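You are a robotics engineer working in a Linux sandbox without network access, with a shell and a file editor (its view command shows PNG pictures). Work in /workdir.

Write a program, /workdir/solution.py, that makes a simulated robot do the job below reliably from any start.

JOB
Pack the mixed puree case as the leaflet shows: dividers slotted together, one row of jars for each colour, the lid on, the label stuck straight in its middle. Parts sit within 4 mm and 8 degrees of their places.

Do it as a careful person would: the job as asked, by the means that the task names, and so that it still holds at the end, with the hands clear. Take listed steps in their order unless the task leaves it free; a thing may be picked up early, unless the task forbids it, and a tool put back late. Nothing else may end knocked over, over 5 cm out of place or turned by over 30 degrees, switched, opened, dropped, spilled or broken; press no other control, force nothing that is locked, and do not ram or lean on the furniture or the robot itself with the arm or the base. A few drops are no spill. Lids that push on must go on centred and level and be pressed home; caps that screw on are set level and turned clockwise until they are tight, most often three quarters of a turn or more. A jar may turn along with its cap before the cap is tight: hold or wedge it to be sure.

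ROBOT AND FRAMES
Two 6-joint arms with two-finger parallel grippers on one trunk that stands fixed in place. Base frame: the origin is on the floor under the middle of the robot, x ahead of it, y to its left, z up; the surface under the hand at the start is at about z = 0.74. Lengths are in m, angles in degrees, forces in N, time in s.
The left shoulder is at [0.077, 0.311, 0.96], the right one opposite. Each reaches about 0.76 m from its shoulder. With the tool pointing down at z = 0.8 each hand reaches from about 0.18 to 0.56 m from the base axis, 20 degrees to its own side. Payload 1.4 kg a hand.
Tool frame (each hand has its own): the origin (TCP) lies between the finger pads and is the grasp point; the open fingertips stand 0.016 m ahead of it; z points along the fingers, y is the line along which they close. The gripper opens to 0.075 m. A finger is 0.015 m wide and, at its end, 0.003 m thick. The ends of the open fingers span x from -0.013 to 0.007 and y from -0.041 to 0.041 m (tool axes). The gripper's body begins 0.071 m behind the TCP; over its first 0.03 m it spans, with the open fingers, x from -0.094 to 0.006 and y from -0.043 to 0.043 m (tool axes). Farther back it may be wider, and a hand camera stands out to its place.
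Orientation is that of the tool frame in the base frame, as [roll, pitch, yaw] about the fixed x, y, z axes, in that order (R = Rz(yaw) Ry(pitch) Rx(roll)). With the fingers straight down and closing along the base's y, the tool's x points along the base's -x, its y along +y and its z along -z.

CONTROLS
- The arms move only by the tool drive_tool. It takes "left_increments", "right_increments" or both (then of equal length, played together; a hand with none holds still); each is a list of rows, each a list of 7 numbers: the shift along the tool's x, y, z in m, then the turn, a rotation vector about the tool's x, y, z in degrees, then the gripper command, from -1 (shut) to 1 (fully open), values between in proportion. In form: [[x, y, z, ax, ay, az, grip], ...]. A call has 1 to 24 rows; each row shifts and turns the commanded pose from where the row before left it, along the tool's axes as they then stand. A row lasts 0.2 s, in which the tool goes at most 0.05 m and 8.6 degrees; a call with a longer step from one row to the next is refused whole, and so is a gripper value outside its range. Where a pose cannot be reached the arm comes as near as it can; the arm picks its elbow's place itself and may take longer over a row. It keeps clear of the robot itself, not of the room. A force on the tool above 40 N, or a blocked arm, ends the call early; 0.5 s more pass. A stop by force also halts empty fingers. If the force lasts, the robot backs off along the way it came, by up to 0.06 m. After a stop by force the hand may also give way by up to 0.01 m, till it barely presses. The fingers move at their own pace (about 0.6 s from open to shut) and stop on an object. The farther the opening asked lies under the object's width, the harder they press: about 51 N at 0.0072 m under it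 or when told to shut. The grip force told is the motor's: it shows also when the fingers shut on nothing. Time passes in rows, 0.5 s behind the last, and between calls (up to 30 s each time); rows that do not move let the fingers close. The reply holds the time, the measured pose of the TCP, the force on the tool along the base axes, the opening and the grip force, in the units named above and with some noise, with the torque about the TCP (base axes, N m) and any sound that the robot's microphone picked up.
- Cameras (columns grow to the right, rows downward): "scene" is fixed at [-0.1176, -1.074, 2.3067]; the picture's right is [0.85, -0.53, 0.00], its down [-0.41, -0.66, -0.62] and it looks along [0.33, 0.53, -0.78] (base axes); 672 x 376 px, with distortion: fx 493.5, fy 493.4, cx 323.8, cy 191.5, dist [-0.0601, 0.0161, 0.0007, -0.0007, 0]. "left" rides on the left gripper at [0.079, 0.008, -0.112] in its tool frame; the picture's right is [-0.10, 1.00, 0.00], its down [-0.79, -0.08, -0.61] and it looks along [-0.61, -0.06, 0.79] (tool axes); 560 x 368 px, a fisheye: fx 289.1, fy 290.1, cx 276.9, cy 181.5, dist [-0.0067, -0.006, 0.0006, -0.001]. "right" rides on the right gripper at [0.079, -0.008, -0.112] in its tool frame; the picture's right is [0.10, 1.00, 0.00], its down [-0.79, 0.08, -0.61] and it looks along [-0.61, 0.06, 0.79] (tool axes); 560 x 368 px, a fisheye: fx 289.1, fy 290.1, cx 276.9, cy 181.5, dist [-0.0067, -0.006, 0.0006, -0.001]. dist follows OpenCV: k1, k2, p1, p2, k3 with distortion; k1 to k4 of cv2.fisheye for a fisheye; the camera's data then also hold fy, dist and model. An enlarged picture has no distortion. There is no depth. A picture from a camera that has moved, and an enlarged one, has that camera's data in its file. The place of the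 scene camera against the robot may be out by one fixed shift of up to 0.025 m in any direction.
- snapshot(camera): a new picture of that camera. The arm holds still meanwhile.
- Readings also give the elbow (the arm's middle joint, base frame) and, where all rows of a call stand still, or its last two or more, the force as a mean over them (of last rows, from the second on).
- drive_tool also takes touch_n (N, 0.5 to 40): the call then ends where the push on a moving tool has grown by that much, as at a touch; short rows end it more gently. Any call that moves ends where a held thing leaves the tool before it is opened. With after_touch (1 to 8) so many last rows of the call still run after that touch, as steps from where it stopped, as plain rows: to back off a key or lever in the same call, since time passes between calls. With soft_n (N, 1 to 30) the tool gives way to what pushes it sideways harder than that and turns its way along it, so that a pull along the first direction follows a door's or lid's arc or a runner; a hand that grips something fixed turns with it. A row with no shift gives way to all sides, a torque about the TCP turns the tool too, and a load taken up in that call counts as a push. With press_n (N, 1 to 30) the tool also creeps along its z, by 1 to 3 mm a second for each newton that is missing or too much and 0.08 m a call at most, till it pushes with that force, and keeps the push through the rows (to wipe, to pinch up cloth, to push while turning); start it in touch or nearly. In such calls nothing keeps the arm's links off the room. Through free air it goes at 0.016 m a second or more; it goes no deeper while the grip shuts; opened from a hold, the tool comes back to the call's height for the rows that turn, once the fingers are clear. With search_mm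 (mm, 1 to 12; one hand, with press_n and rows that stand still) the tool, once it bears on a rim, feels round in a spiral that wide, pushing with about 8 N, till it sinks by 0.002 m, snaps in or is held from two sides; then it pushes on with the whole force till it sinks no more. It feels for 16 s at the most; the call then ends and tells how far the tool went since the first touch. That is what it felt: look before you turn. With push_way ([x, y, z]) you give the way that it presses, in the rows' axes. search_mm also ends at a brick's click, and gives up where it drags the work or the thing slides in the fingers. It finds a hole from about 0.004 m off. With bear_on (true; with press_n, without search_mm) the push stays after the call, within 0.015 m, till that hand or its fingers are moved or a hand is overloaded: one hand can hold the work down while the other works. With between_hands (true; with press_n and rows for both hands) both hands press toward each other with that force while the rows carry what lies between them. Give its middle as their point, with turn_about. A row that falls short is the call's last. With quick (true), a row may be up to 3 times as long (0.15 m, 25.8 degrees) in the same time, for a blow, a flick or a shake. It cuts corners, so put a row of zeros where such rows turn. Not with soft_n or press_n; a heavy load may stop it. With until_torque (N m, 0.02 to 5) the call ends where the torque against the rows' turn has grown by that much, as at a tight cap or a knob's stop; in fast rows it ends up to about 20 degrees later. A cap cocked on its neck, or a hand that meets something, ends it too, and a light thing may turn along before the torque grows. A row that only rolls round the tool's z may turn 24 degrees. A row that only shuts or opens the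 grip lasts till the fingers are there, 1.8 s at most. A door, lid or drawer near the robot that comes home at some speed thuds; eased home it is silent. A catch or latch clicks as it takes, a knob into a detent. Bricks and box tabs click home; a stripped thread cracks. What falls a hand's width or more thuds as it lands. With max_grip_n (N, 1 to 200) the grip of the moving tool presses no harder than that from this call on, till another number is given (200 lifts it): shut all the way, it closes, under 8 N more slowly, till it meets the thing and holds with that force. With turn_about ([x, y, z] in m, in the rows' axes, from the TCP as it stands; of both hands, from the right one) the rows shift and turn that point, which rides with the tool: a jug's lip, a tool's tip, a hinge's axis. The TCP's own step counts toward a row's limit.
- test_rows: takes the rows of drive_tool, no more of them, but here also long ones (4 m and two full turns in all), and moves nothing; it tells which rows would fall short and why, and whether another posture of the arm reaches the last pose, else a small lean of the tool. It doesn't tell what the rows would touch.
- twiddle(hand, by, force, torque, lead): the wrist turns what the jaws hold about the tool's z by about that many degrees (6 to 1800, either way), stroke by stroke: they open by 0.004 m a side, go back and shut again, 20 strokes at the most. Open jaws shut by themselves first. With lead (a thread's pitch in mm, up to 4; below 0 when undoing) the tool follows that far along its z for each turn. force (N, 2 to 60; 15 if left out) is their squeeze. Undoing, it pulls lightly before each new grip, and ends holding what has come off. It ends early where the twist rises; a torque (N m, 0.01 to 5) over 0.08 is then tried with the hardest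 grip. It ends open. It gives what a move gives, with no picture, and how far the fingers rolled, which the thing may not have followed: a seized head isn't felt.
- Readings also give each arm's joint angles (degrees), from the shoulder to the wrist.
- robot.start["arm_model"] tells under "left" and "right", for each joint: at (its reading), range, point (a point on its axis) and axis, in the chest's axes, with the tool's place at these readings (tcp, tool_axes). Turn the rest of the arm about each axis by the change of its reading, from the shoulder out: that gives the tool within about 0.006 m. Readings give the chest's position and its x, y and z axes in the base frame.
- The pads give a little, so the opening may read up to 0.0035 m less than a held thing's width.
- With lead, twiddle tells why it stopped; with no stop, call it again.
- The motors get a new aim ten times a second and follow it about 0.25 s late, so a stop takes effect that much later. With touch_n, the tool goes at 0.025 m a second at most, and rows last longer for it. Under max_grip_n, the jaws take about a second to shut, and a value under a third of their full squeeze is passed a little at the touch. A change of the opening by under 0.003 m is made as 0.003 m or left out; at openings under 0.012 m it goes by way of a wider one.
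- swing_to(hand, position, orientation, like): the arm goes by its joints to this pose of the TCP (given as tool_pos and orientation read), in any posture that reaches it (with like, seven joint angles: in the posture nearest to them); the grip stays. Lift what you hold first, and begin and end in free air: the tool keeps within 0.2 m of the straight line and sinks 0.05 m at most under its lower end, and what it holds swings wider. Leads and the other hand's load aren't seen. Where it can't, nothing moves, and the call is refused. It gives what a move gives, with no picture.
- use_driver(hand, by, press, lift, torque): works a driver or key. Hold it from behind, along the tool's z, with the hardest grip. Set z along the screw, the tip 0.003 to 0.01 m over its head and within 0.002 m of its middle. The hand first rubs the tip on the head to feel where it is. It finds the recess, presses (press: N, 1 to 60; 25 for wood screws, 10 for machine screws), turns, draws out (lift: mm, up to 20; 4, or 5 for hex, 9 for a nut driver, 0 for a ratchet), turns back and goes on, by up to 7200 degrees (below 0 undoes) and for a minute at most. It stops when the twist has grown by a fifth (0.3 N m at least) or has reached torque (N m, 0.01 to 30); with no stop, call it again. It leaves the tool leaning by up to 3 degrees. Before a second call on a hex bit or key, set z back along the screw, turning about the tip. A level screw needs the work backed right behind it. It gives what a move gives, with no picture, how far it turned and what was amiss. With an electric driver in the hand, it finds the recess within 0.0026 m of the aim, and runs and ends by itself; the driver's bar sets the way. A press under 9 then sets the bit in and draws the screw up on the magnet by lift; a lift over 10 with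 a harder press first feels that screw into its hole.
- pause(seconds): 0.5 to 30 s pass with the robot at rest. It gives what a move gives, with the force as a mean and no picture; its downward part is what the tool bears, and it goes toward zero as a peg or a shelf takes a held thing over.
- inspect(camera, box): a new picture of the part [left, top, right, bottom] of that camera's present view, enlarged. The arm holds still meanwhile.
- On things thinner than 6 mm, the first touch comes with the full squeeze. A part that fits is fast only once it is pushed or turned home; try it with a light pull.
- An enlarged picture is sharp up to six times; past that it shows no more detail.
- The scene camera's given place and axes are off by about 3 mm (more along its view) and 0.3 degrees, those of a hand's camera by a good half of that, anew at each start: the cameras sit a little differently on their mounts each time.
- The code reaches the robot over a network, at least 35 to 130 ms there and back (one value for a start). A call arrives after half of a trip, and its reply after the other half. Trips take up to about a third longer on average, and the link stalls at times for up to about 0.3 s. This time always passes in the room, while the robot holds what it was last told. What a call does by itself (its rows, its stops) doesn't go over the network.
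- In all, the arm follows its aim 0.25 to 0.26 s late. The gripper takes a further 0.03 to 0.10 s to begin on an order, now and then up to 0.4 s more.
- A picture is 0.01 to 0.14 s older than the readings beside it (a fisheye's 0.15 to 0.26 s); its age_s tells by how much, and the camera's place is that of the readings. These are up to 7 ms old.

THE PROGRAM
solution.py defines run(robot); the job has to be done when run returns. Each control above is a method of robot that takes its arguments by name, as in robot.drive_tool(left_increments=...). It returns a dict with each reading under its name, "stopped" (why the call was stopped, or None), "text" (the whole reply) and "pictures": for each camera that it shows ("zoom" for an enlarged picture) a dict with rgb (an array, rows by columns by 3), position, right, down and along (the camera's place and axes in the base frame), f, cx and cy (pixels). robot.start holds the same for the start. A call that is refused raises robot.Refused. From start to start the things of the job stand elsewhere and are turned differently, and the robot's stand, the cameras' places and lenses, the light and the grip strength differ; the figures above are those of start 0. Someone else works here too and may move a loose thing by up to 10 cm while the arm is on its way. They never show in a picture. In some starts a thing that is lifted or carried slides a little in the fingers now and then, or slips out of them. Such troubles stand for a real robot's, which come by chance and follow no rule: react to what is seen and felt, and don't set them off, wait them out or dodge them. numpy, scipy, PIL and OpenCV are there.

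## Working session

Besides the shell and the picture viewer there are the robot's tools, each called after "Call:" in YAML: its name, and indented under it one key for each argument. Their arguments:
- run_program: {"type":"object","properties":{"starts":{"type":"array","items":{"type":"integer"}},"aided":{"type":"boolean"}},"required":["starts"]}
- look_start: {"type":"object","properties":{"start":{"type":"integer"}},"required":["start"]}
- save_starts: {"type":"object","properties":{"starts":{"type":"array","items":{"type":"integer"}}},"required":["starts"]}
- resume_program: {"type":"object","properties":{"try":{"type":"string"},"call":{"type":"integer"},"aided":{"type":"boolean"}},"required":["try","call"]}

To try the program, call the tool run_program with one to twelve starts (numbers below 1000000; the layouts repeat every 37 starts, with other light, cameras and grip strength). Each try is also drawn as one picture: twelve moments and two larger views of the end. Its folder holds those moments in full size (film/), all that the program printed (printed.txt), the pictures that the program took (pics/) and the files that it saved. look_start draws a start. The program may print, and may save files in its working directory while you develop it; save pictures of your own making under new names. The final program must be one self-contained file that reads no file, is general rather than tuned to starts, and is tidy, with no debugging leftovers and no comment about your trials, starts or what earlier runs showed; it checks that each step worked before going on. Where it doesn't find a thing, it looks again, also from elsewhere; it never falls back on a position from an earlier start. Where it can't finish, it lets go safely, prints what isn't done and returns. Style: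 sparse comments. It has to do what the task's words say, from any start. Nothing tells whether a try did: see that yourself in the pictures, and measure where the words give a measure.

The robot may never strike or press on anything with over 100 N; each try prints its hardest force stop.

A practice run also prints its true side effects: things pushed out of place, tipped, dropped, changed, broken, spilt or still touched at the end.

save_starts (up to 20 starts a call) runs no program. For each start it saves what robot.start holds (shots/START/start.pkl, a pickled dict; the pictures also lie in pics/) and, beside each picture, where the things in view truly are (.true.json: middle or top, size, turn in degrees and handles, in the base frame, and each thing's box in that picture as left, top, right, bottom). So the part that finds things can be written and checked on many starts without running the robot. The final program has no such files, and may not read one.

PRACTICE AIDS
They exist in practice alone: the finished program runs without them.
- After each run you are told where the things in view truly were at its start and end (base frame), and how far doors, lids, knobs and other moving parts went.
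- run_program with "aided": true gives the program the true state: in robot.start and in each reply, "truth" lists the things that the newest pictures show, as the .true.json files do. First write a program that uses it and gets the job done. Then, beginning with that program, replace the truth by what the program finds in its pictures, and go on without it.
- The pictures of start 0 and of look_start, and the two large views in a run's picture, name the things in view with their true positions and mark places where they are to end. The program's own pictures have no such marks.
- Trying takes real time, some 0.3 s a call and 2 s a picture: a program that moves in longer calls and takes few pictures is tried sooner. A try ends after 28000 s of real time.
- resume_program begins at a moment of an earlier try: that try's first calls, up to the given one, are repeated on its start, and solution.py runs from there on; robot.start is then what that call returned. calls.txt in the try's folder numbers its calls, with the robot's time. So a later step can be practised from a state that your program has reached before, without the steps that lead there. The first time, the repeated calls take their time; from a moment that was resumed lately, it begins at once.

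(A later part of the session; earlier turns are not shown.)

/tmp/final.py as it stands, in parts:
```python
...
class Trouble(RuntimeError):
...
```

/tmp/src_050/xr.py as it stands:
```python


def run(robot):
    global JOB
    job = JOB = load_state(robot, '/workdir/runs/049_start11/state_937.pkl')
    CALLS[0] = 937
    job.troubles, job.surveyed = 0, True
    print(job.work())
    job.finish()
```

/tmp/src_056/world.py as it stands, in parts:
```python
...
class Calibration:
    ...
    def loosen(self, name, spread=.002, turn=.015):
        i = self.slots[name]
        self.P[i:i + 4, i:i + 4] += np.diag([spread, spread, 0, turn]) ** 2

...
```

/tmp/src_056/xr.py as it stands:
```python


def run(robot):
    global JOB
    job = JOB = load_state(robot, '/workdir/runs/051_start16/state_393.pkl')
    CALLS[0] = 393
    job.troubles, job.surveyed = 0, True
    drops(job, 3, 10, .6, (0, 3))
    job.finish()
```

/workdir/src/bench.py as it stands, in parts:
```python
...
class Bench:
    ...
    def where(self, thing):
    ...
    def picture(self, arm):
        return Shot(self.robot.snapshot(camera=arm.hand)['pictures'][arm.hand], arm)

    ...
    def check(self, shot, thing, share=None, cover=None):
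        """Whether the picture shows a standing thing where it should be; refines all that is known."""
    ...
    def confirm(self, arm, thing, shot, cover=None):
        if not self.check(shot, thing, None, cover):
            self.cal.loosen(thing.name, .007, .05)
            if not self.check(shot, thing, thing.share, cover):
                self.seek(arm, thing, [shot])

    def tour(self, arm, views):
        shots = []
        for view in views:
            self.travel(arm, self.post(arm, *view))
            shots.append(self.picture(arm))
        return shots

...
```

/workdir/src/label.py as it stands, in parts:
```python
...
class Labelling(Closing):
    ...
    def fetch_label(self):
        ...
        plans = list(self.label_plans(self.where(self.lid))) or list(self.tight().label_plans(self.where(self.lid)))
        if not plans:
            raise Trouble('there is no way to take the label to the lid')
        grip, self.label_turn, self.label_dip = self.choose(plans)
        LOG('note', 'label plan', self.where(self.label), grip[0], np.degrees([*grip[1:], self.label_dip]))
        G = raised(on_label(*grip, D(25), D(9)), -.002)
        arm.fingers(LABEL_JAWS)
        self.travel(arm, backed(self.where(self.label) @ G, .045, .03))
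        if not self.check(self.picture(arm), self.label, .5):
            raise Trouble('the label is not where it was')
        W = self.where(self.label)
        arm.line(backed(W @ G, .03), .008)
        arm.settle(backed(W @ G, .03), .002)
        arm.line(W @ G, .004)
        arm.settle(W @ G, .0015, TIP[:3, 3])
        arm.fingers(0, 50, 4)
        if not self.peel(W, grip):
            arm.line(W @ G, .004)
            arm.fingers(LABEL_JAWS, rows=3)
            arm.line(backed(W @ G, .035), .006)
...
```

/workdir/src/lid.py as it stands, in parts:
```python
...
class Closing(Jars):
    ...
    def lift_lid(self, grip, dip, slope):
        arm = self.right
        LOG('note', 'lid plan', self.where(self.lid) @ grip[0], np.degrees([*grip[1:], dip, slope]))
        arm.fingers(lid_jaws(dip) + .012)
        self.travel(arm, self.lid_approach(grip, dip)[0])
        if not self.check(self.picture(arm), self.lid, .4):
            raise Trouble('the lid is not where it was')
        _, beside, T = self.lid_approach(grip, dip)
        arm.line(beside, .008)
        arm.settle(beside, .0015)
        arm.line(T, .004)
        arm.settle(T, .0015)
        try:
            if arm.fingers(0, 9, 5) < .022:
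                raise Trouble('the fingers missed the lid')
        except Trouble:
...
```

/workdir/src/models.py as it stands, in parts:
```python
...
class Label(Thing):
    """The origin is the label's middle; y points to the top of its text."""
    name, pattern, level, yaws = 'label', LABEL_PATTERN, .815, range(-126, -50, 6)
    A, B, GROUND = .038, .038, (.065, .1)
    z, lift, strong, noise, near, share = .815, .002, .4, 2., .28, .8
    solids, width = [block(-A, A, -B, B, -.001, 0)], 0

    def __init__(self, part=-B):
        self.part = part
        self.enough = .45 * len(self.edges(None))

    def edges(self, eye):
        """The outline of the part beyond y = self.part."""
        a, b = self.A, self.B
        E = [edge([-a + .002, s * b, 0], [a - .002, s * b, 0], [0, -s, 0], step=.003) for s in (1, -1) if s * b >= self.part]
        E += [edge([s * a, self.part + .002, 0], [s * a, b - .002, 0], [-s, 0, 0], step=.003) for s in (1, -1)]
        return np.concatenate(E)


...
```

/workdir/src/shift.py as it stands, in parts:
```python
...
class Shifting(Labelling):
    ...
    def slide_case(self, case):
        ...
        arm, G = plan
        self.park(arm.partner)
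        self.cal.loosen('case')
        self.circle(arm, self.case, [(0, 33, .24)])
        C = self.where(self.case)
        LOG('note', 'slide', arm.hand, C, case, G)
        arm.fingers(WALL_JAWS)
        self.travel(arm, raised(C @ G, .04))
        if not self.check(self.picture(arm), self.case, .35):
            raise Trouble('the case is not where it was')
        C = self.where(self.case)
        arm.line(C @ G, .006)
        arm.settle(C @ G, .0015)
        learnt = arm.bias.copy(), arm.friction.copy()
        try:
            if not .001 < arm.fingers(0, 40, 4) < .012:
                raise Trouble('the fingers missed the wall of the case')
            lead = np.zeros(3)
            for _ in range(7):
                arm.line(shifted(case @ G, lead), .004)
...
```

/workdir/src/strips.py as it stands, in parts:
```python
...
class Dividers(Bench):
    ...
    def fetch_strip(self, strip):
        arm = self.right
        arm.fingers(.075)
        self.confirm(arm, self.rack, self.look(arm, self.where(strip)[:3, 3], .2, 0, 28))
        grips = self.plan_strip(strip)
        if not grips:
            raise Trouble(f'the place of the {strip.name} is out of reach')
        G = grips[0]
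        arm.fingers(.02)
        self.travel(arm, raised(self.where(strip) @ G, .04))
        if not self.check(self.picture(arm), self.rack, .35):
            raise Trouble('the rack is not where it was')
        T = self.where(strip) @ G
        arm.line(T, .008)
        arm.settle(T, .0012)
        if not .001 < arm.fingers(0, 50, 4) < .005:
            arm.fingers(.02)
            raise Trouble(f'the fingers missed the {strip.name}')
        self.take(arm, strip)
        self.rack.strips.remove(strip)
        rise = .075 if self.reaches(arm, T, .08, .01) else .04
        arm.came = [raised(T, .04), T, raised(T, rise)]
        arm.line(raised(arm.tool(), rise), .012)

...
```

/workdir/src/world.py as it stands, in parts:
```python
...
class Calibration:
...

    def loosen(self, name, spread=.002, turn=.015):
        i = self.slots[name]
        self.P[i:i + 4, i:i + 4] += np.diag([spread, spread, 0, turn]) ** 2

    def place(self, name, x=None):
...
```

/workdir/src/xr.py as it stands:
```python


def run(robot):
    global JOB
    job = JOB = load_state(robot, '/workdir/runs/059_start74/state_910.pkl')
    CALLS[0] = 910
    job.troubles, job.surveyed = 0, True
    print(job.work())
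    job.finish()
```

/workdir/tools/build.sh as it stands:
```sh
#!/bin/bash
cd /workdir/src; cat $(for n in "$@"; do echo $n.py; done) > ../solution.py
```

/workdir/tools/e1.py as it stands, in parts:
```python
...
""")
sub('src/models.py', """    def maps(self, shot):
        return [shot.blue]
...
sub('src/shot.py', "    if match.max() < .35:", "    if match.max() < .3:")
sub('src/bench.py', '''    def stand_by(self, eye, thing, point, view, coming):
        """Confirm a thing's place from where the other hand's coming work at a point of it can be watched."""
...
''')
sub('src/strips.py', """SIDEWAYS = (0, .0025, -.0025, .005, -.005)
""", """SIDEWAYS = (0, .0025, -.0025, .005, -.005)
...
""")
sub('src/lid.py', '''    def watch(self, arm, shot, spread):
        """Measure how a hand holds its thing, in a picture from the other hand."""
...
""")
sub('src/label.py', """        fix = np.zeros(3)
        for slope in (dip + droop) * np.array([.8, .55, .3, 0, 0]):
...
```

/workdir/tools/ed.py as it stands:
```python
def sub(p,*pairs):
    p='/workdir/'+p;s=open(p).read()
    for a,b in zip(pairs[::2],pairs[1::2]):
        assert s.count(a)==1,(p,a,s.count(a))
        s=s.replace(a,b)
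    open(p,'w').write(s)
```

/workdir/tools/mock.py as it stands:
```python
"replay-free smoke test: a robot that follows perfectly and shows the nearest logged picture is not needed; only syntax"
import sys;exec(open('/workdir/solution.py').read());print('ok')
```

View /tmp/m.png

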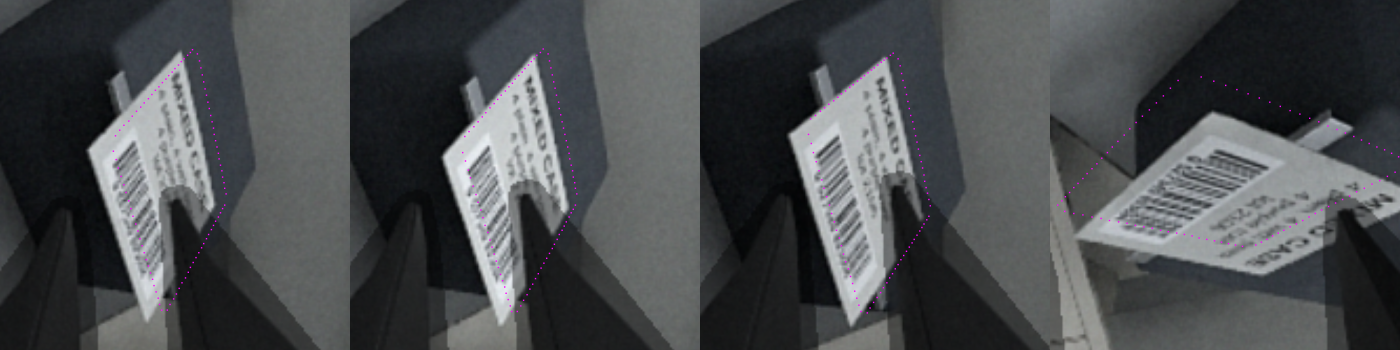

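```bash
cd /workdir/tools; cat > /tmp/e.py <<'EOF'
from ed import sub
sub('src/world.py', '''    def loosen(self, name, spread=.002, turn=.015):
        i = self.slots[name]
        self.P[i:i + 4, i:i + 4] += np.diag([spread, spread, 0, turn]) ** 2
''', '''    def loosen(self, name, spread=.002, turn=.015, height=0.):
        i = self.slots[name]
        self.P[i:i + 4, i:i + 4] += np.diag([spread, spread, height, turn]) ** 2
''')
sub('src/bench.py', '''            self.cal.loosen(thing.name, .007, .05)
''', '''            self.cal.loosen(thing.name, .007, .05, 2 * thing.lift)
''', '''    def tour(self, arm, views):
''', '''    def last_look(self, arm, thing, share):
        """The pose of a thing, as seen by the hand that is about to grasp it."""
        shot = self.picture(arm)
        if not self.check(shot, thing, share):
            self.cal.loosen(thing.name, .004, .02, 2 * thing.lift)
            if not self.check(shot, thing, max(share, .55)):
                raise Trouble(f'the {thing.name} is not where it was')
        return self.where(thing)

    def tour(self, arm, views):
''')
sub('src/strips.py', '''        if not self.check(self.picture(arm), self.rack, .35):
            raise Trouble('the rack is not where it was')
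        T = self.where(strip) @ G
''', '''        T = self.last_look(arm, self.rack, .35) @ strip.in_rack @ G
''')
sub('src/lid.py', '''        if not self.check(self.picture(arm), self.lid, .4):
            raise Trouble('the lid is not where it was')
''', '''        self.last_look(arm, self.lid, .4)
''')
sub('src/label.py', '''        if not self.check(self.picture(arm), self.label, .5):
            raise Trouble('the label is not where it was')
        W = self.where(self.label)
''', '''        self.cal.loosen('label', .001, .005, .001)
        W = self.last_look(arm, self.label, .62)
''')
sub('src/shift.py', '''        if not self.check(self.picture(arm), self.case, .35):
            raise Trouble('the case is not where it was')
        C = self.where(self.case)
''', '''        C = self.last_look(arm, self.case, .35)
''')
sub('src/models.py', "range(-126, -50, 6)", "range(-138, -40, 6)")
EOF
PYTHONPATH=. python /tmp/e.py; ls ../runs/066_start113/state_9*; ./res.sh 066_start113 $(ls ../runs/066_start113/state_9* | head -1 | sed -E 's/.*state_([0-9]+).*/\1/'); cat res.sh; for s in 91 61 62 63 94 96 99 111 112 114 115; do echo == $s $(grep -E " note trouble" ../runs/066_start$s/log.txt | sed 's/note trouble//' | cut -c1-100 | head -8); done
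```

```text
../runs/066_start113/state_920.pkl
../runs/066_start113/state_934.pkl
../runs/066_start113/state_945.pkl
../runs/066_start113/state_960.pkl
../runs/066_start113/state_970.pkl
../runs/066_start113/state_980.pkl
../runs/066_start113/state_991.pkl
ok
#!/bin/bash
# res.sh RUN CALL [python statements] : solution.py resumes from that saved state
cat > /workdir/src/xr.py <<EOF


def run(robot):
    global JOB
    job = JOB = load_state(robot, '/workdir/runs/$1/state_$2.pkl')
    CALLS[0] = $2
    job.troubles, job.surveyed = 0, True
    ${3:-print(job.work())}
    job.finish()
EOF
/workdir/tools/b.sh xt xr
== 91 #58/303 the fingers missed the cap of the purple jar 1 #147/914 the lid slipped out #164/973 the fingers missed the lid
== 61
== 62
== 63 #126/829 the case is not seen under the lid
== 94 #84/499 the green jar 2 is not where it was #145/873 the case is not seen under the lid
== 96 #95/600 the green jar 2 slipped out
== 99 #60/303 the purple jar 3 is not where it was #158/965 the label does not come off its feeder
== 111
== 112 #118/768 the orange jar 1 slipped out
== 114 #45/243 the long strip 2 is caught on its way
== 115 #20/48 the green jar 1 is not where it was #81/412 the purple jar 1 slipped out
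```

```bash
cd /workdir; ls runs | tail -5; cat tools/b.sh; cat tools/res.sh; wc -l src/*.py; head -c 600 solution.py
```

```text
066_start63
066_start91
066_start94
066_start96
066_start99
cd /workdir; tools/build.sh kin view track shot arm world find models room stray bench strips jars lid label shift right job "$@" dbg && python3 tools/mock.py
#!/bin/bash
# res.sh RUN CALL [python statements] : solution.py resumes from that saved state
cat > /workdir/src/xr.py <<EOF


def run(robot):
    global JOB
    job = JOB = load_state(robot, '/workdir/runs/$1/state_$2.pkl')
    CALLS[0] = $2
    job.troubles, job.surveyed = 0, True
    ${3:-print(job.work())}
    job.finish()
EOF
/workdir/tools/b.sh xt xr
   232 src/arm.py
   435 src/bench.py
    71 src/dbg.py
    57 src/find.py
     5 src/head.py
   190 src/jars.py
   100 src/job.py
   108 src/kin.py
   216 src/label.py
   224 src/lid.py
   248 src/models.py
   172 src/right.py
    96 src/room.py
   205 src/shift.py
   128 src/shot.py
    65 src/stray.py
   132 src/strips.py
   113 src/track.py
    32 src/view.py
    87 src/world.py
    30 src/x0.py
    81 src/x1.py
    34 src/x2.py
     0 src/x3.py
    22 src/x4.py
    11 src/x5.py
    39 src/x6.py
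    40 src/xb.py
    24 src/xh.py
    32 src/xk.py
    26 src/xp.py
     9 src/xr.py
    44 src/xs.py
    42 src/xt.py
    42 src/xv.py
  3392 total
import re
import time
from copy import copy
from functools import lru_cache
from itertools import islice, product
from math import acos, atan2, cos, hypot, sin

import cv2
import numpy as np
from scipy.optimize import linear_sum_assignment
from scipy.spatial import ConvexHull
from scipy.spatial.distance import cdist
from scipy.spatial.transform import Rotation as Rot

SIDE = {'left': 1, 'right': -1}
LO = np.radians([-148, -88, 2, -88, 2, -118])
HI = np.radians([148, 118, 175, 88, 178, 118])
FOLDED = np.radians(155)
FLIP = np.diag([-1., 1, -1])


def rx(a):
    c, s = cos(a), sin(a)
    return 
```

Call:
resume_program:
  try: "066_start113"
  call: 920

```text
start 113: the program ran to its end; ended at 1607 s after 135 calls; force stops 0; side effects: none; picture: runs/067_start113/film.png
truly, at the start (base frame, m): puree case middle [0.474, -0.023, 0.777], turned -94.0 degrees; long divider strip middle [0.353, -0.337, 0.772], turned -102.0 degrees; long divider strip middle [0.382, -0.344, 0.772], turned -102.0 degrees; short divider strip middle [0.412, -0.35, 0.773], turned -102.0 degrees; short divider strip middle [0.441, -0.356, 0.773], turned -102.0 degrees; short divider strip middle [0.47, -0.362, 0.773], turned -102.0 degrees; puree jar middle [0.483, 0.519, 0.774], turned -169.0 degrees; puree jar middle [0.653, 0.126, 0.774], turned 127.0 degrees; puree jar middle [0.416, 0.231, 0.774], turned -89.0 degrees; puree jar middle [0.543, 0.311, 0.774], turned -117.0 degrees; puree jar middle [0.411, 0.437, 0.774], turned -169.0 degrees; puree jar middle [0.655, 0.216, 0.774], turned -61.0 degrees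; puree jar middle [0.504, 0.225, 0.774], turned -111.0 degrees; puree jar middle [0.385, 0.151, 0.774], turned 161.0 degrees; puree jar middle [0.534, 0.404, 0.774], turned -42.0 degrees; puree jar middle [0.669, 0.506, 0.774], turned 80.0 degrees
truly, at the end (base frame, m): puree case middle [0.481, -0.025, 0.777], turned -94.0 degrees; case lid middle [0.482, -0.024, 0.804], turned -94.0 degrees; case label middle [0.482, -0.025, 0.818], turned -93.0 degrees; strip holder middle [0.414, -0.35, 0.752], turned -102.0 degrees; nozzle cap middle [0.452, 0.675, 0.749], turned -55.0 degrees; nozzle cap middle [0.382, 0.715, 0.749], turned -95.0 degrees; nozzle cap middle [0.452, 0.76, 0.749], turned -75.0 degrees; lid rest middle [0.647, -0.332, 0.767], turned -97.0 degrees
None
```

```bash
cd /workdir; cat src/bench.py
```

```text
D = np.radians
HALF_TURN = pose(R=rz(np.pi))
ROUGH = np.diag([.007, .007, .01, .04, .04, .05]) ** 2
TRUNK = block(-.3, .05, -.1, .1, 0, 1.6), block(-.3, .164, -.46, .46, 0, .86)
VIEWS = sorted((abs(dl) / 20 + abs(dt) / 40 + abs(dd) / .06 + (22 - off) / 12, dl, dt, dd, off) for dl in range(-25, 50, 5)
               for dt in range(-120, 121, 15) for dd in (0, -.04, .04, .08, .14, .2) for off in (22, 12))
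WIDE = [(.28, .45, 1., 8, 8), (.44, .32, .99, 5, 10), (.28, .14, 1., -12, 8)]
MORE = [(.42, .46, .98, -45, 15), (.42, .12, .98, 35, 15), (.54, .3, .98, -15, 22),
        (.36, .3, 1., 50, 12), (.36, .3, 1., -50, 12)]


def yaw_of(T):
    return np.arctan2(T[1, 0], T[0, 0])


def radial(hand, P):
    return np.arctan2(P[1] - .3 * SIDE[hand], P[0] - .06)


def reach(P, hands=SIDE):
    """How far a point is from the nearest of some shoulders."""
    return min(np.hypot(P[0] - .06, P[1] - .3 * SIDE[hand]) for hand in hands)


def raised(T, by):
    return shifted(T, [0, 0, by])


def joint_path(hand, stops):
    path = []
    for p, q in zip(stops, stops[1:]):
        far = np.linalg.norm(fk(hand, q)[:3, 3] - fk(hand, p)[:3, 3])
        n = int(max(abs(q - p).max() / .09, far / .03)) + 2
        s = np.arange(1, n + 1) / n
        path += [p + (q - p) * k for k in .5 * s + .5 * s * s * (3 - 2 * s)]


class Bench:
    """Knows where things are, and moves the arms among them."""

    def __init__(self, robot):
        self.robot = robot
        self.arms = {hand: Arm(robot, hand) for hand in SIDE}
        self.left, self.right = self.arms['left'], self.arms['right']
        self.left.partner, self.right.partner = self.right, self.left
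        self.cal = Calibration(self.arms)
        self.strips = [Strip(i) for i in range(5)]
        self.case, self.rack, self.lid, self.label = Case(), Rack(self.strips), Lid(), Label()
        self.jars, self.standing, self.packed, self.strays, self.margin = [], [], {}, {}, .06
        self.surveyed = self.arranged = self.lid_on = self.closed = self.stuck = False
        self.troubles, self.tried = 0, []

    def where(self, thing):
        if thing in self.packed:
            return self.where(self.case) @ self.packed[thing]
        if thing in self.strays:
            return self.strays[thing]
        if thing is self.case and self.closed:
            return raised(self.where(self.lid), TABLE - self.lid.z)
        if thing in self.rack.strips:
            return self.where(self.rack) @ thing.in_rack
        return self.cal.place(thing.name)

    def stand(self, thing, T, spread=.008):
        self.cal.put(thing.name, pose([*T[:2, 3], thing.z], T[:3, :3]), spread, height=thing.lift)
        if thing not in self.standing:
            self.standing.append(thing)

    def room(self, arm, skip=(), alone=False, coming=()):
        """What is in a hand's way; with the other arm, also at its coming poses, unless alone."""
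        things = self.standing + list(self.packed) + (self.rack.strips if self.rack in self.standing else [])
        things = [(t, self.where(t)) for t in things if t not in skip]
        blocks = [(T, s) for t, T in things if not isinstance(t, Jar) for s in t.solids]
        if 'label' in self.cal.slots:
            blocks.append((self.cal.place('label'), DISPENSER))
        blocks += [(pose(), solid) for solid in TRUNK] + [(T, t.hull) for t, T in self.strays.items() if t not in skip]
        other = arm.partner
        postures = [] if alone else [other.link()] + [other.solve(T)[0] for T in coming]
        balls = [ball for q in postures for ball in (*thinned(self.balls(other, q)), *arm_balls(other.hand, q))]
        return Room(blocks, [T[:3, 3] for t, T in things if isinstance(t, Jar)], balls)

    def balls(self, arm, q):
        own = hand_balls(arm.hand, round(arm.opening * 1000))
        if arm.held:
            own = np.r_[own, carry(arm.in_hand, outline_balls(arm.held.solids))]
        return carry(true_tool(arm.hand, q, arm.err), own)

    def gap(self, arm, room, q):
        balls = self.balls(arm, q)
        return min(room.gap(np.r_[balls, arm_balls(arm.hand, q)]), shoulder_gap(arm.hand, balls))

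    def leeway(self, arm, room, T, opening):
        balls = carry(T, hand_balls(arm.hand, round(opening * 1000)))
        return min(room.gap(balls), shoulder_gap(arm.hand, balls))

    def fits(self, arm, room, T, opening, margin):
        return self.leeway(arm, room, T, opening) > margin

    def allows(self, arm, room, T, opening, margin):
        if not (self.reaches(arm, T) and self.fits(arm, room, T, opening, margin)):
            return False
        return room.gap(arm_balls(arm.hand, arm.solve(T)[0])) > margin

    def reaches(self, arm, T, rise=0., margin=None):
        margin = margin or self.margin
        return arm.solve(T)[1] > margin and (not rise or arm.solve(raised(T, rise))[1] > margin)

    def tight(self):
        """A copy that plans up to the joints' limits."""
        trial = copy(self)
        trial.margin = .005
        return trial

    def choose(self, plans):
        """The cheapest plan without its cost; after repeated trouble, one of the next."""
        return sorted(plans, key=lambda plan: plan[0])[min(self.troubles // 2 * 2, len(plans) - 1)][1:]

    def take(self, arm, thing):
        T = inv(arm.tool()) @ self.where(thing)
        if isinstance(thing, Jar):
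            T[1, 3] -= apply(T, [0, 0, .062])[1]
        arm.held, arm.in_hand, arm.first = thing, T, (self.picture(arm), T)

    def measure_held(self, shot):
        arm = shot.arm
        T = arm.held.held(arm.first[0], shot, arm.first[1])
        if T is not None:
            arm.in_hand = T
        return T is not None

    def line_up(self, arm):
        """Measure the held thing and the case in one picture; else the other hand looks for the case."""
        shot, other = self.picture(arm), arm.partner
        self.measure_held(shot)
        spread = self.cal.P.copy()
        self.cal.loosen('case')
        if not self.check(shot, self.case, .6):
            self.cal.P = spread
            seen = self.check(self.look(other, self.where(self.case)[:3, 3] + [0, 0, .06], .3, 0, 40), self.case, .45)
            self.park(other)
            if not seen:
                raise Trouble('the case is not where it was')

    def feel_down(self, arm, goal, heights, point, offsets, step=.004):
        """Lower goal(height, offset) from the first height past the second to the third; gives the offset that went in."""
        start, past, end = heights
        for k, offset in enumerate(offsets):
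            arm.line(goal(start, offset), .004)
            arm.settle(goal(start, offset), .001, point, 3 * (k > 0))
            now = arm.sink(lambda height: goal(height, offset), start, end, point, step)
            if now < past:
                return offset
            LOG('note', 'caught', arm.held.name, now, np.multiply(offset, 1e3))
            start = now + .007
            arm.line(goal(start, offset), .003)
        raise Caught(f'the {arm.held.name} is caught on its way')

    def let_go(self, arm, opening):
        arm.held = None
        arm.fingers(opening, rows=3)

    def put_back(self, arm):
        """Set the held thing down by the way it came."""
        free, *way = arm.came
        self.travel(arm, way[-1])
        arm.through(way[::-1], .005)
        self.let_go(arm, arm.opening + .016)
        arm.line(free, .006)

    def touches(self, arms, points, depth):
        """The ways in which a hand reaches some points with its fingertips, the steepest first."""
        for turn, tilt, arm in product((0, 30, -30, 60, -60, 90, -90), (16, 24, 32, 40, 48, 56), arms):
            R = aim(radial(arm.hand, np.mean(points, 0)) + D(turn), D(tilt))
            poses = [pose(P, R) @ inv(TOE) for P in points]
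            if all(self.reaches(arm, raised(T, -depth), depth + .04) for T in poses):
                yield arm, poses

    def press(self, points, depth, drag=(0, 0, 0)):
        """Press on some points with shut fingers."""
        arm, poses = next(self.touches((self.right, self.left), points, depth), (None, None))
        if arm is None:
            raise Trouble('no hand reaches the place to press on')
        self.park(arm.partner)
        arm.fingers(0, 20)
        self.travel(arm, raised(poses[0], .03))
        for T in poses:
            arm.line(raised(T, .008), .008)
            arm.through([raised(T, -depth), shifted(raised(T, -depth), drag)], .003, 3)
            LOG('press', arm.miss(T, TOE[:3, 3])[0] * 1e3)
            arm.line(raised(arm.tool(), .01), .004)
        arm.line(raised(arm.tool(), .03), .008)
        arm.fingers(.075)

    def travel(self, arm, T):
        """Go to a pose by the joints, round whatever is in the way."""
        if not arm.synced:
            arm.sync()
        (b, space), a, A = arm.solve(T), arm.link(), arm.tool()
        if space < -.05:
            raise Trouble('a pose is out of reach')
        room = self.room(arm)
        need = min(.02, self.gap(arm, room, a) - .002, self.gap(arm, room, b) - .002)
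        yaw = (a[0] + b[0]) / 2
        hub = pose([.06 + .34 * np.cos(yaw), .3 * SIDE[arm.hand] + .34 * np.sin(yaw), .98], aim(yaw, .4))
        straight = [pose(A[:3, 3] + s * (T - A)[:3, 3], between(A, T, s)[:3, :3]) for s in np.arange(1, 7) / 7]

        def routes():
            for rise, middle in product((0, .04, .08, .12), ([], [hub], straight)):
                vias = [raised(P, rise) for P in [A][:rise > 0] + middle + [T][:rise > 0]]
                yield joint_path(arm.hand, [a] + [q for q, space in map(arm.solve, vias) if space > 0] + [b])
            rng = np.random.default_rng(0)
            for _ in range(150):
                bow = np.sin(np.linspace(0, np.pi, len(best) + 1))[1:, None] ** rng.uniform(.6, 1.5) * rng.normal(0, .12, 6)
                yield np.clip(best + bow, np.minimum(LO + .05, best), np.maximum(np.minimum(HI - .05, FOLDED), best))
        best, widest = None, -1
        for path in routes():
            gap = min(self.gap(arm, room, q) for q in path)
            if gap > widest:
                best, widest = path, gap
            if widest >= need:
                break
        if widest < min(need, .004) - .002:
            raise Trouble('there is no free way for the arm')
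        arm.follow(best, still=2)

    def post(self, arm, x, y, z, heading, tilt):
        side = SIDE[arm.hand]
        return pose([x, y * side, z], aim(D(heading) * side, D(tilt)))

    def park(self, arm):
        T = arm.came[-1] if arm.held in (self.lid, self.label) else self.post(arm, *WIDE[0])
        if np.linalg.norm(arm.tool()[:3, 3] - T[:3, 3]) > .03:
            self.travel(arm, T)

    def withdraw(self, arm):
        """Lift a hand straight up until it is clear of everything."""
        for _ in range(6):
            T = raised(arm.tool(), .025)
            if self.gap(arm, self.room(arm, alone=True), arm.link()) > .02 or not self.reaches(arm, T):
                return
            room = self.room(arm)
            if ball_gap(thinned(self.balls(arm, arm.solve(T)[0])), room.balls) < .02:
                return
            arm.line(T, .008)

    def picture(self, arm):
        return Shot(self.robot.snapshot(camera=arm.hand)['pictures'][arm.hand], arm)

    def viewpoints(self, arm, P, dist, turn, lean, coming=()):
        """Free poses that show a point from about that distance, side and slant, the best first, with their costs."""
        room = self.room(arm, coming=coming)
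        for cost, dl, dt, dd, off in VIEWS:
            heading, slant = radial(arm.hand, P) + D(turn + dt), D(lean + dl)
            R = aim(heading, slant - D(off))
            eye = P - (dist + dd) * aim(heading, slant)[:, 2]
            T = pose(eye - R @ arm.mount[:3, 3], R)
            high = slant < D(63) and min(T[2, 3], eye[2] - .01) > .855
            if high and self.allows(arm, room, T, .075, .022) and room.shows(eye, P):
                yield cost, T

    def viewpoint(self, *view):
        for _, T in self.viewpoints(*view):
            return T
        raise Trouble('there is nowhere to look from')

    def look(self, arm, P, dist=.24, turn=0, lean=30):
        self.travel(arm, self.viewpoint(arm, np.asarray(P), dist, turn, lean))
        return self.picture(arm)

    def check(self, shot, thing, share=None, cover=None):
        """Whether the picture shows a standing thing where it should be; refines all that is known."""
        T, cov = self.cal.expect(shot, thing.name)
        fit = fit_thing(shot, thing, T, 2 * cov, self.room(shot.arm, [thing], True) if isinstance(thing, Jar) else cover)
        ok = bool(fit) and fit['share'] > (share or thing.least) and fit['odd'] < thing.odd
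        LOG('check', shot.hand, thing.name, fit)
        if ok:
            self.cal.learn(shot, thing.name, fit)
        return ok

    def spot(self, thing, shots):
        """Find a thing anew in some pictures; at first only round where it has stood."""
        known = thing.name in self.cal.slots
        near = self.where(thing)[:2, 3] if known and self.troubles < 2 else None
        found = [(v, T, shot) for shot in shots for v, T in search(shot, thing.level, thing.pattern, D(thing.yaws), near)]
        fits = []
        for value, T, shot in sorted(found, key=lambda f: -f[0])[:7]:
            T = pose([*T[:2, 3], thing.z], T[:3, :3])
            if known and T[:3, 0] @ self.where(thing)[:3, 0] < 0:
                T = T @ HALF_TURN
            fit = fit_thing(shot, thing, inv(shot.camera()) @ T, ROUGH) if value > thing.likely else None
            LOG('spot', shot.hand, thing.name, fit, value, T)
            if fit and fit['share'] > thing.share:
                fits.append((fit['share'] + value / 2, T, shot, fit))
        if fits:
            _, T, shot, fit = max(fits, key=lambda f: f[0])
            self.stand(thing, T, .03)
            if np.linalg.norm(fit['T'][:3, 3]) < thing.near:
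                self.cal.learn(shot, thing.name, fit)
        return bool(fits)

    def seek(self, arm, thing, shots):
        """Find a thing in the given pictures, else from other places."""
        if self.spot(thing, shots):
            return
        for view in WIDE + MORE:
            self.travel(arm, self.post(arm, *view))
            if self.spot(thing, [self.picture(arm)]):
                return
        raise Trouble(f'the {thing.name} is not to be seen')

    def confirm(self, arm, thing, shot, cover=None):
        if not self.check(shot, thing, None, cover):
            self.cal.loosen(thing.name, .007, .05, 2 * thing.lift)
            if not self.check(shot, thing, thing.share, cover):
                self.seek(arm, thing, [shot])

    def last_look(self, arm, thing, share):
        """The pose of a thing, as seen by the hand that is about to grasp it."""
        shot = self.picture(arm)
        if not self.check(shot, thing, share):
            self.cal.loosen(thing.name, .004, .02, 2 * thing.lift)
            if not self.check(shot, thing, max(share, .55)):
                raise Trouble(f'the {thing.name} is not where it was')
        return self.where(thing)

    def tour(self, arm, views):
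        shots = []
        for view in views:
            self.travel(arm, self.post(arm, *view))
            shots.append(self.picture(arm))
        return shots

    def circle(self, arm, thing, views):
        shots = []
        for turn, lean, dist in views:
            shots.append(self.look(arm, [*self.where(thing)[:2, 3], thing.level], dist, turn, lean))
            self.confirm(arm, thing, shots[-1])
        return shots

    def cover(self, arm):
        """The held thing, as something that may hide others."""
        return Room([(arm.tool() @ arm.in_hand, solid) for solid in arm.held.solids], [], [])

    def outlook(self, eye, T, thing, coming):
        """How well a hand at T would see a thing, and what the other hand holds in its coming poses; 0 to 1."""
        arm, camera, own = eye.partner, T @ eye.mount, carry(T, hand_balls(eye.hand, 75))

        def share(thing, W, balls):
            seat = apply(inv(W), camera[:3, 3])
            return in_view(camera, apply(W, thing.edges(seat)[::2, :3]), balls).mean() * min(1, thing.facing(seat) / .45)
        other = hand_balls(arm.hand, round(arm.opening * 1000))
        held = min(share(arm.held, P @ arm.in_hand, np.r_[own, carry(P, other), arm_balls(arm.hand, arm.solve(P)[0])])
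                   for P in coming)
        return held * min(1, share(thing, self.where(thing), own) / .6)

    def stand_by(self, eye, thing, point, view, coming):
        """Confirm a thing's place from where the other hand's coming work at a point of it can be watched, if it can."""
        eye.fingers(.075)
        self.cal.loosen(thing.name)
        dist, turn, lean = view
        for _ in range(3):
            W, poses, best = self.where(thing), coming(), (-9, None)
            for cost, T in self.viewpoints(eye, apply(W, point), dist, turn + (0, 45, -45)[self.troubles % 3], lean, poses):
                if 1 - cost / 15 < best[0]:
                    break
                best = max(best, (self.outlook(eye, T, thing, poses) - cost / 15, T), key=lambda way: way[0])
            if best[1] is None:
                return False
            LOG('outlook', self.outlook(eye, best[1], thing, poses), best[0])
            self.travel(eye, best[1])
            self.confirm(eye, thing, self.picture(eye), self.cover(eye.partner))
            if max(np.linalg.norm(difference(A, B)[:3]) for A, B in ((W, self.where(thing)), (best[1], eye.tool()))) < .012:
                break
        return True

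    def watch(self, arm, shot, spread, turns=(0,)):
        """Measure how a hand holds its thing, in a picture from the other hand; whether that worked."""
        guesses = [pose(R=ry(turn)) @ arm.in_hand for turn in turns]
        fits = [fit_thing(shot, arm.held, inv(shot.camera()) @ arm.tool() @ T, seen_from(T, spread)) for T in guesses]
        fit = max(filter(None, fits), key=lambda fit: fit['count'] - fit['odd'] / 2, default=None)
        LOG('watch', arm.held.name, fit)
        if fit and fit['share'] > .5:
            arm.in_hand = inv(arm.tool()) @ shot.camera() @ fit['T']
            return True
        return False

    def count_jars(self, shots):
        """List the jars that stand on the table."""
        self.standing = [t for t in self.standing if not isinstance(t, Jar)]
        for colour in Jar.HUES:
            free = [jar for jar in self.jars if jar.colour == colour and jar not in self.packed]
            for value, p in find_jars(shots, colour):
                covered = any((abs(apply(inv(self.where(t)), [*p, 0])[:2]) < [.125, .095]).all()
                              for t in (self.lid, self.case) if t in self.standing)
                if free and value > .55 and not covered:
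                    self.stand(free[0], pose([*p, TABLE]))
                    near = sorted(shots, key=lambda s: np.linalg.norm(s.camera()[:2, 3] - p))
                    if sum(self.check(shot, free[0], .62) for shot in near) > (value < .75):
                        free.pop(0)
                    else:
                        self.standing.remove(free[0])
        return all(jar in self.standing or jar in self.packed for jar in self.jars)

    def survey(self):
        left, right = self.left, self.right
        self.jars = [Jar(colour, i) for colour in Jar.HUES for i in range(4)]
        seen_left = self.tour(left, WIDE[::-1])
        wide = self.tour(right, WIDE)
        left.mount, right.mount = true_mount(seen_left), true_mount(wide)
        self.seek(right, self.case, wide)
        close = self.circle(right, self.case, [(0, 28, .26), (55, 28, .24), (-50, 28, .24), (0, 48, .22), (15, 20, .19)])
        for shot in wide:
            self.check(shot, self.case)
        self.seek(right, self.rack, wide)
        close += self.circle(right, self.rack, [(0, 30, .22)])
        self.seek(right, self.lid, wide + close[-1:])
        self.park(right)
        seen_left += self.circle(left, self.case, [(0, 45, .28), (-40, 45, .28), (35, 35, .26)])
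        for shot in seen_left[:3]:
            self.check(shot, self.case)
        seen_left += self.tour(left, MORE[:2])
        self.seek(left, self.label, seen_left)
        seen_left += self.circle(left, self.label, [(0, 35, .18)])
        shots = wide + close + seen_left
        if not self.count_jars(shots):
            shots += self.tour(left, MORE[2:])
            self.count_jars(shots)
        self.park(left)
        C = self.where(self.case)
        self.far_side = np.sign(C[0, 1] + .3 * C[1, 1])
        self.ground = np.array([self.where(t)[:2, 3] for t in self.standing])
        self.surveyed = True
```

```bash
cd /workdir; tools/b.sh x3; tail -c 1500 solution.py
```

```text
ok
dump(dict(arms=arms, cal=(job.cal.slots, job.cal.x, job.cal.P), standing=[n(t) for t in job.standing], rack=[n(t) for t in job.rack.strips],
                     packed={n(t): T for t, T in job.packed.items()}, strays={n(t): T for t, T in job.strays.items()}, rest={k: v for k, v in vars(job).items() if isinstance(v, (np.ndarray, float, int))}), open(path, 'wb'))
def load_state(robot, path):
    S = pickle.load(open(path, 'rb'))
    def init(a, robot, hand): a.robot = robot; a.first = None; vars(a).update(S['arms'][hand]); a.correct(a.err)
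    Arm.__init__ = init
    job = Job(robot); job.jars = [Jar(c, i) for c in Jar.HUES for i in range(4)]
    by = {t.name: t for t in job.jars + job.strips + [job.case, job.rack, job.lid, job.label]}; by[None] = None
    job.cal.slots, job.cal.x, job.cal.P = S['cal']; vars(job).update(S['rest'])
    if job.lid_on: job.lid.z = job.lid.level = .818
    job.standing = [by[n] for n in S['standing']]; job.rack.strips = [by[n] for n in S['rack']]; job.packed = {by[n]: T for n, T in S['packed'].items()}
    job.strays = {by[n]: T for n, T in S.get('strays', {}).items()}
    for a in job.arms.values(): a.held = by[a.held]
    return job
_run = run
def run(robot):
    try: _run(Counted(robot))
    except Exception: LOG(traceback.format_exc()); print(traceback.format_exc().splitlines()[-1][:150])
    if 'JOB' in globals(): save_state(JOB, 'state.pkl')
    pickle.dump(dict(log=SHOTS, moves=MOVES, truth=robot.start.get('truth')), open('log.pkl', 'wb'))
```

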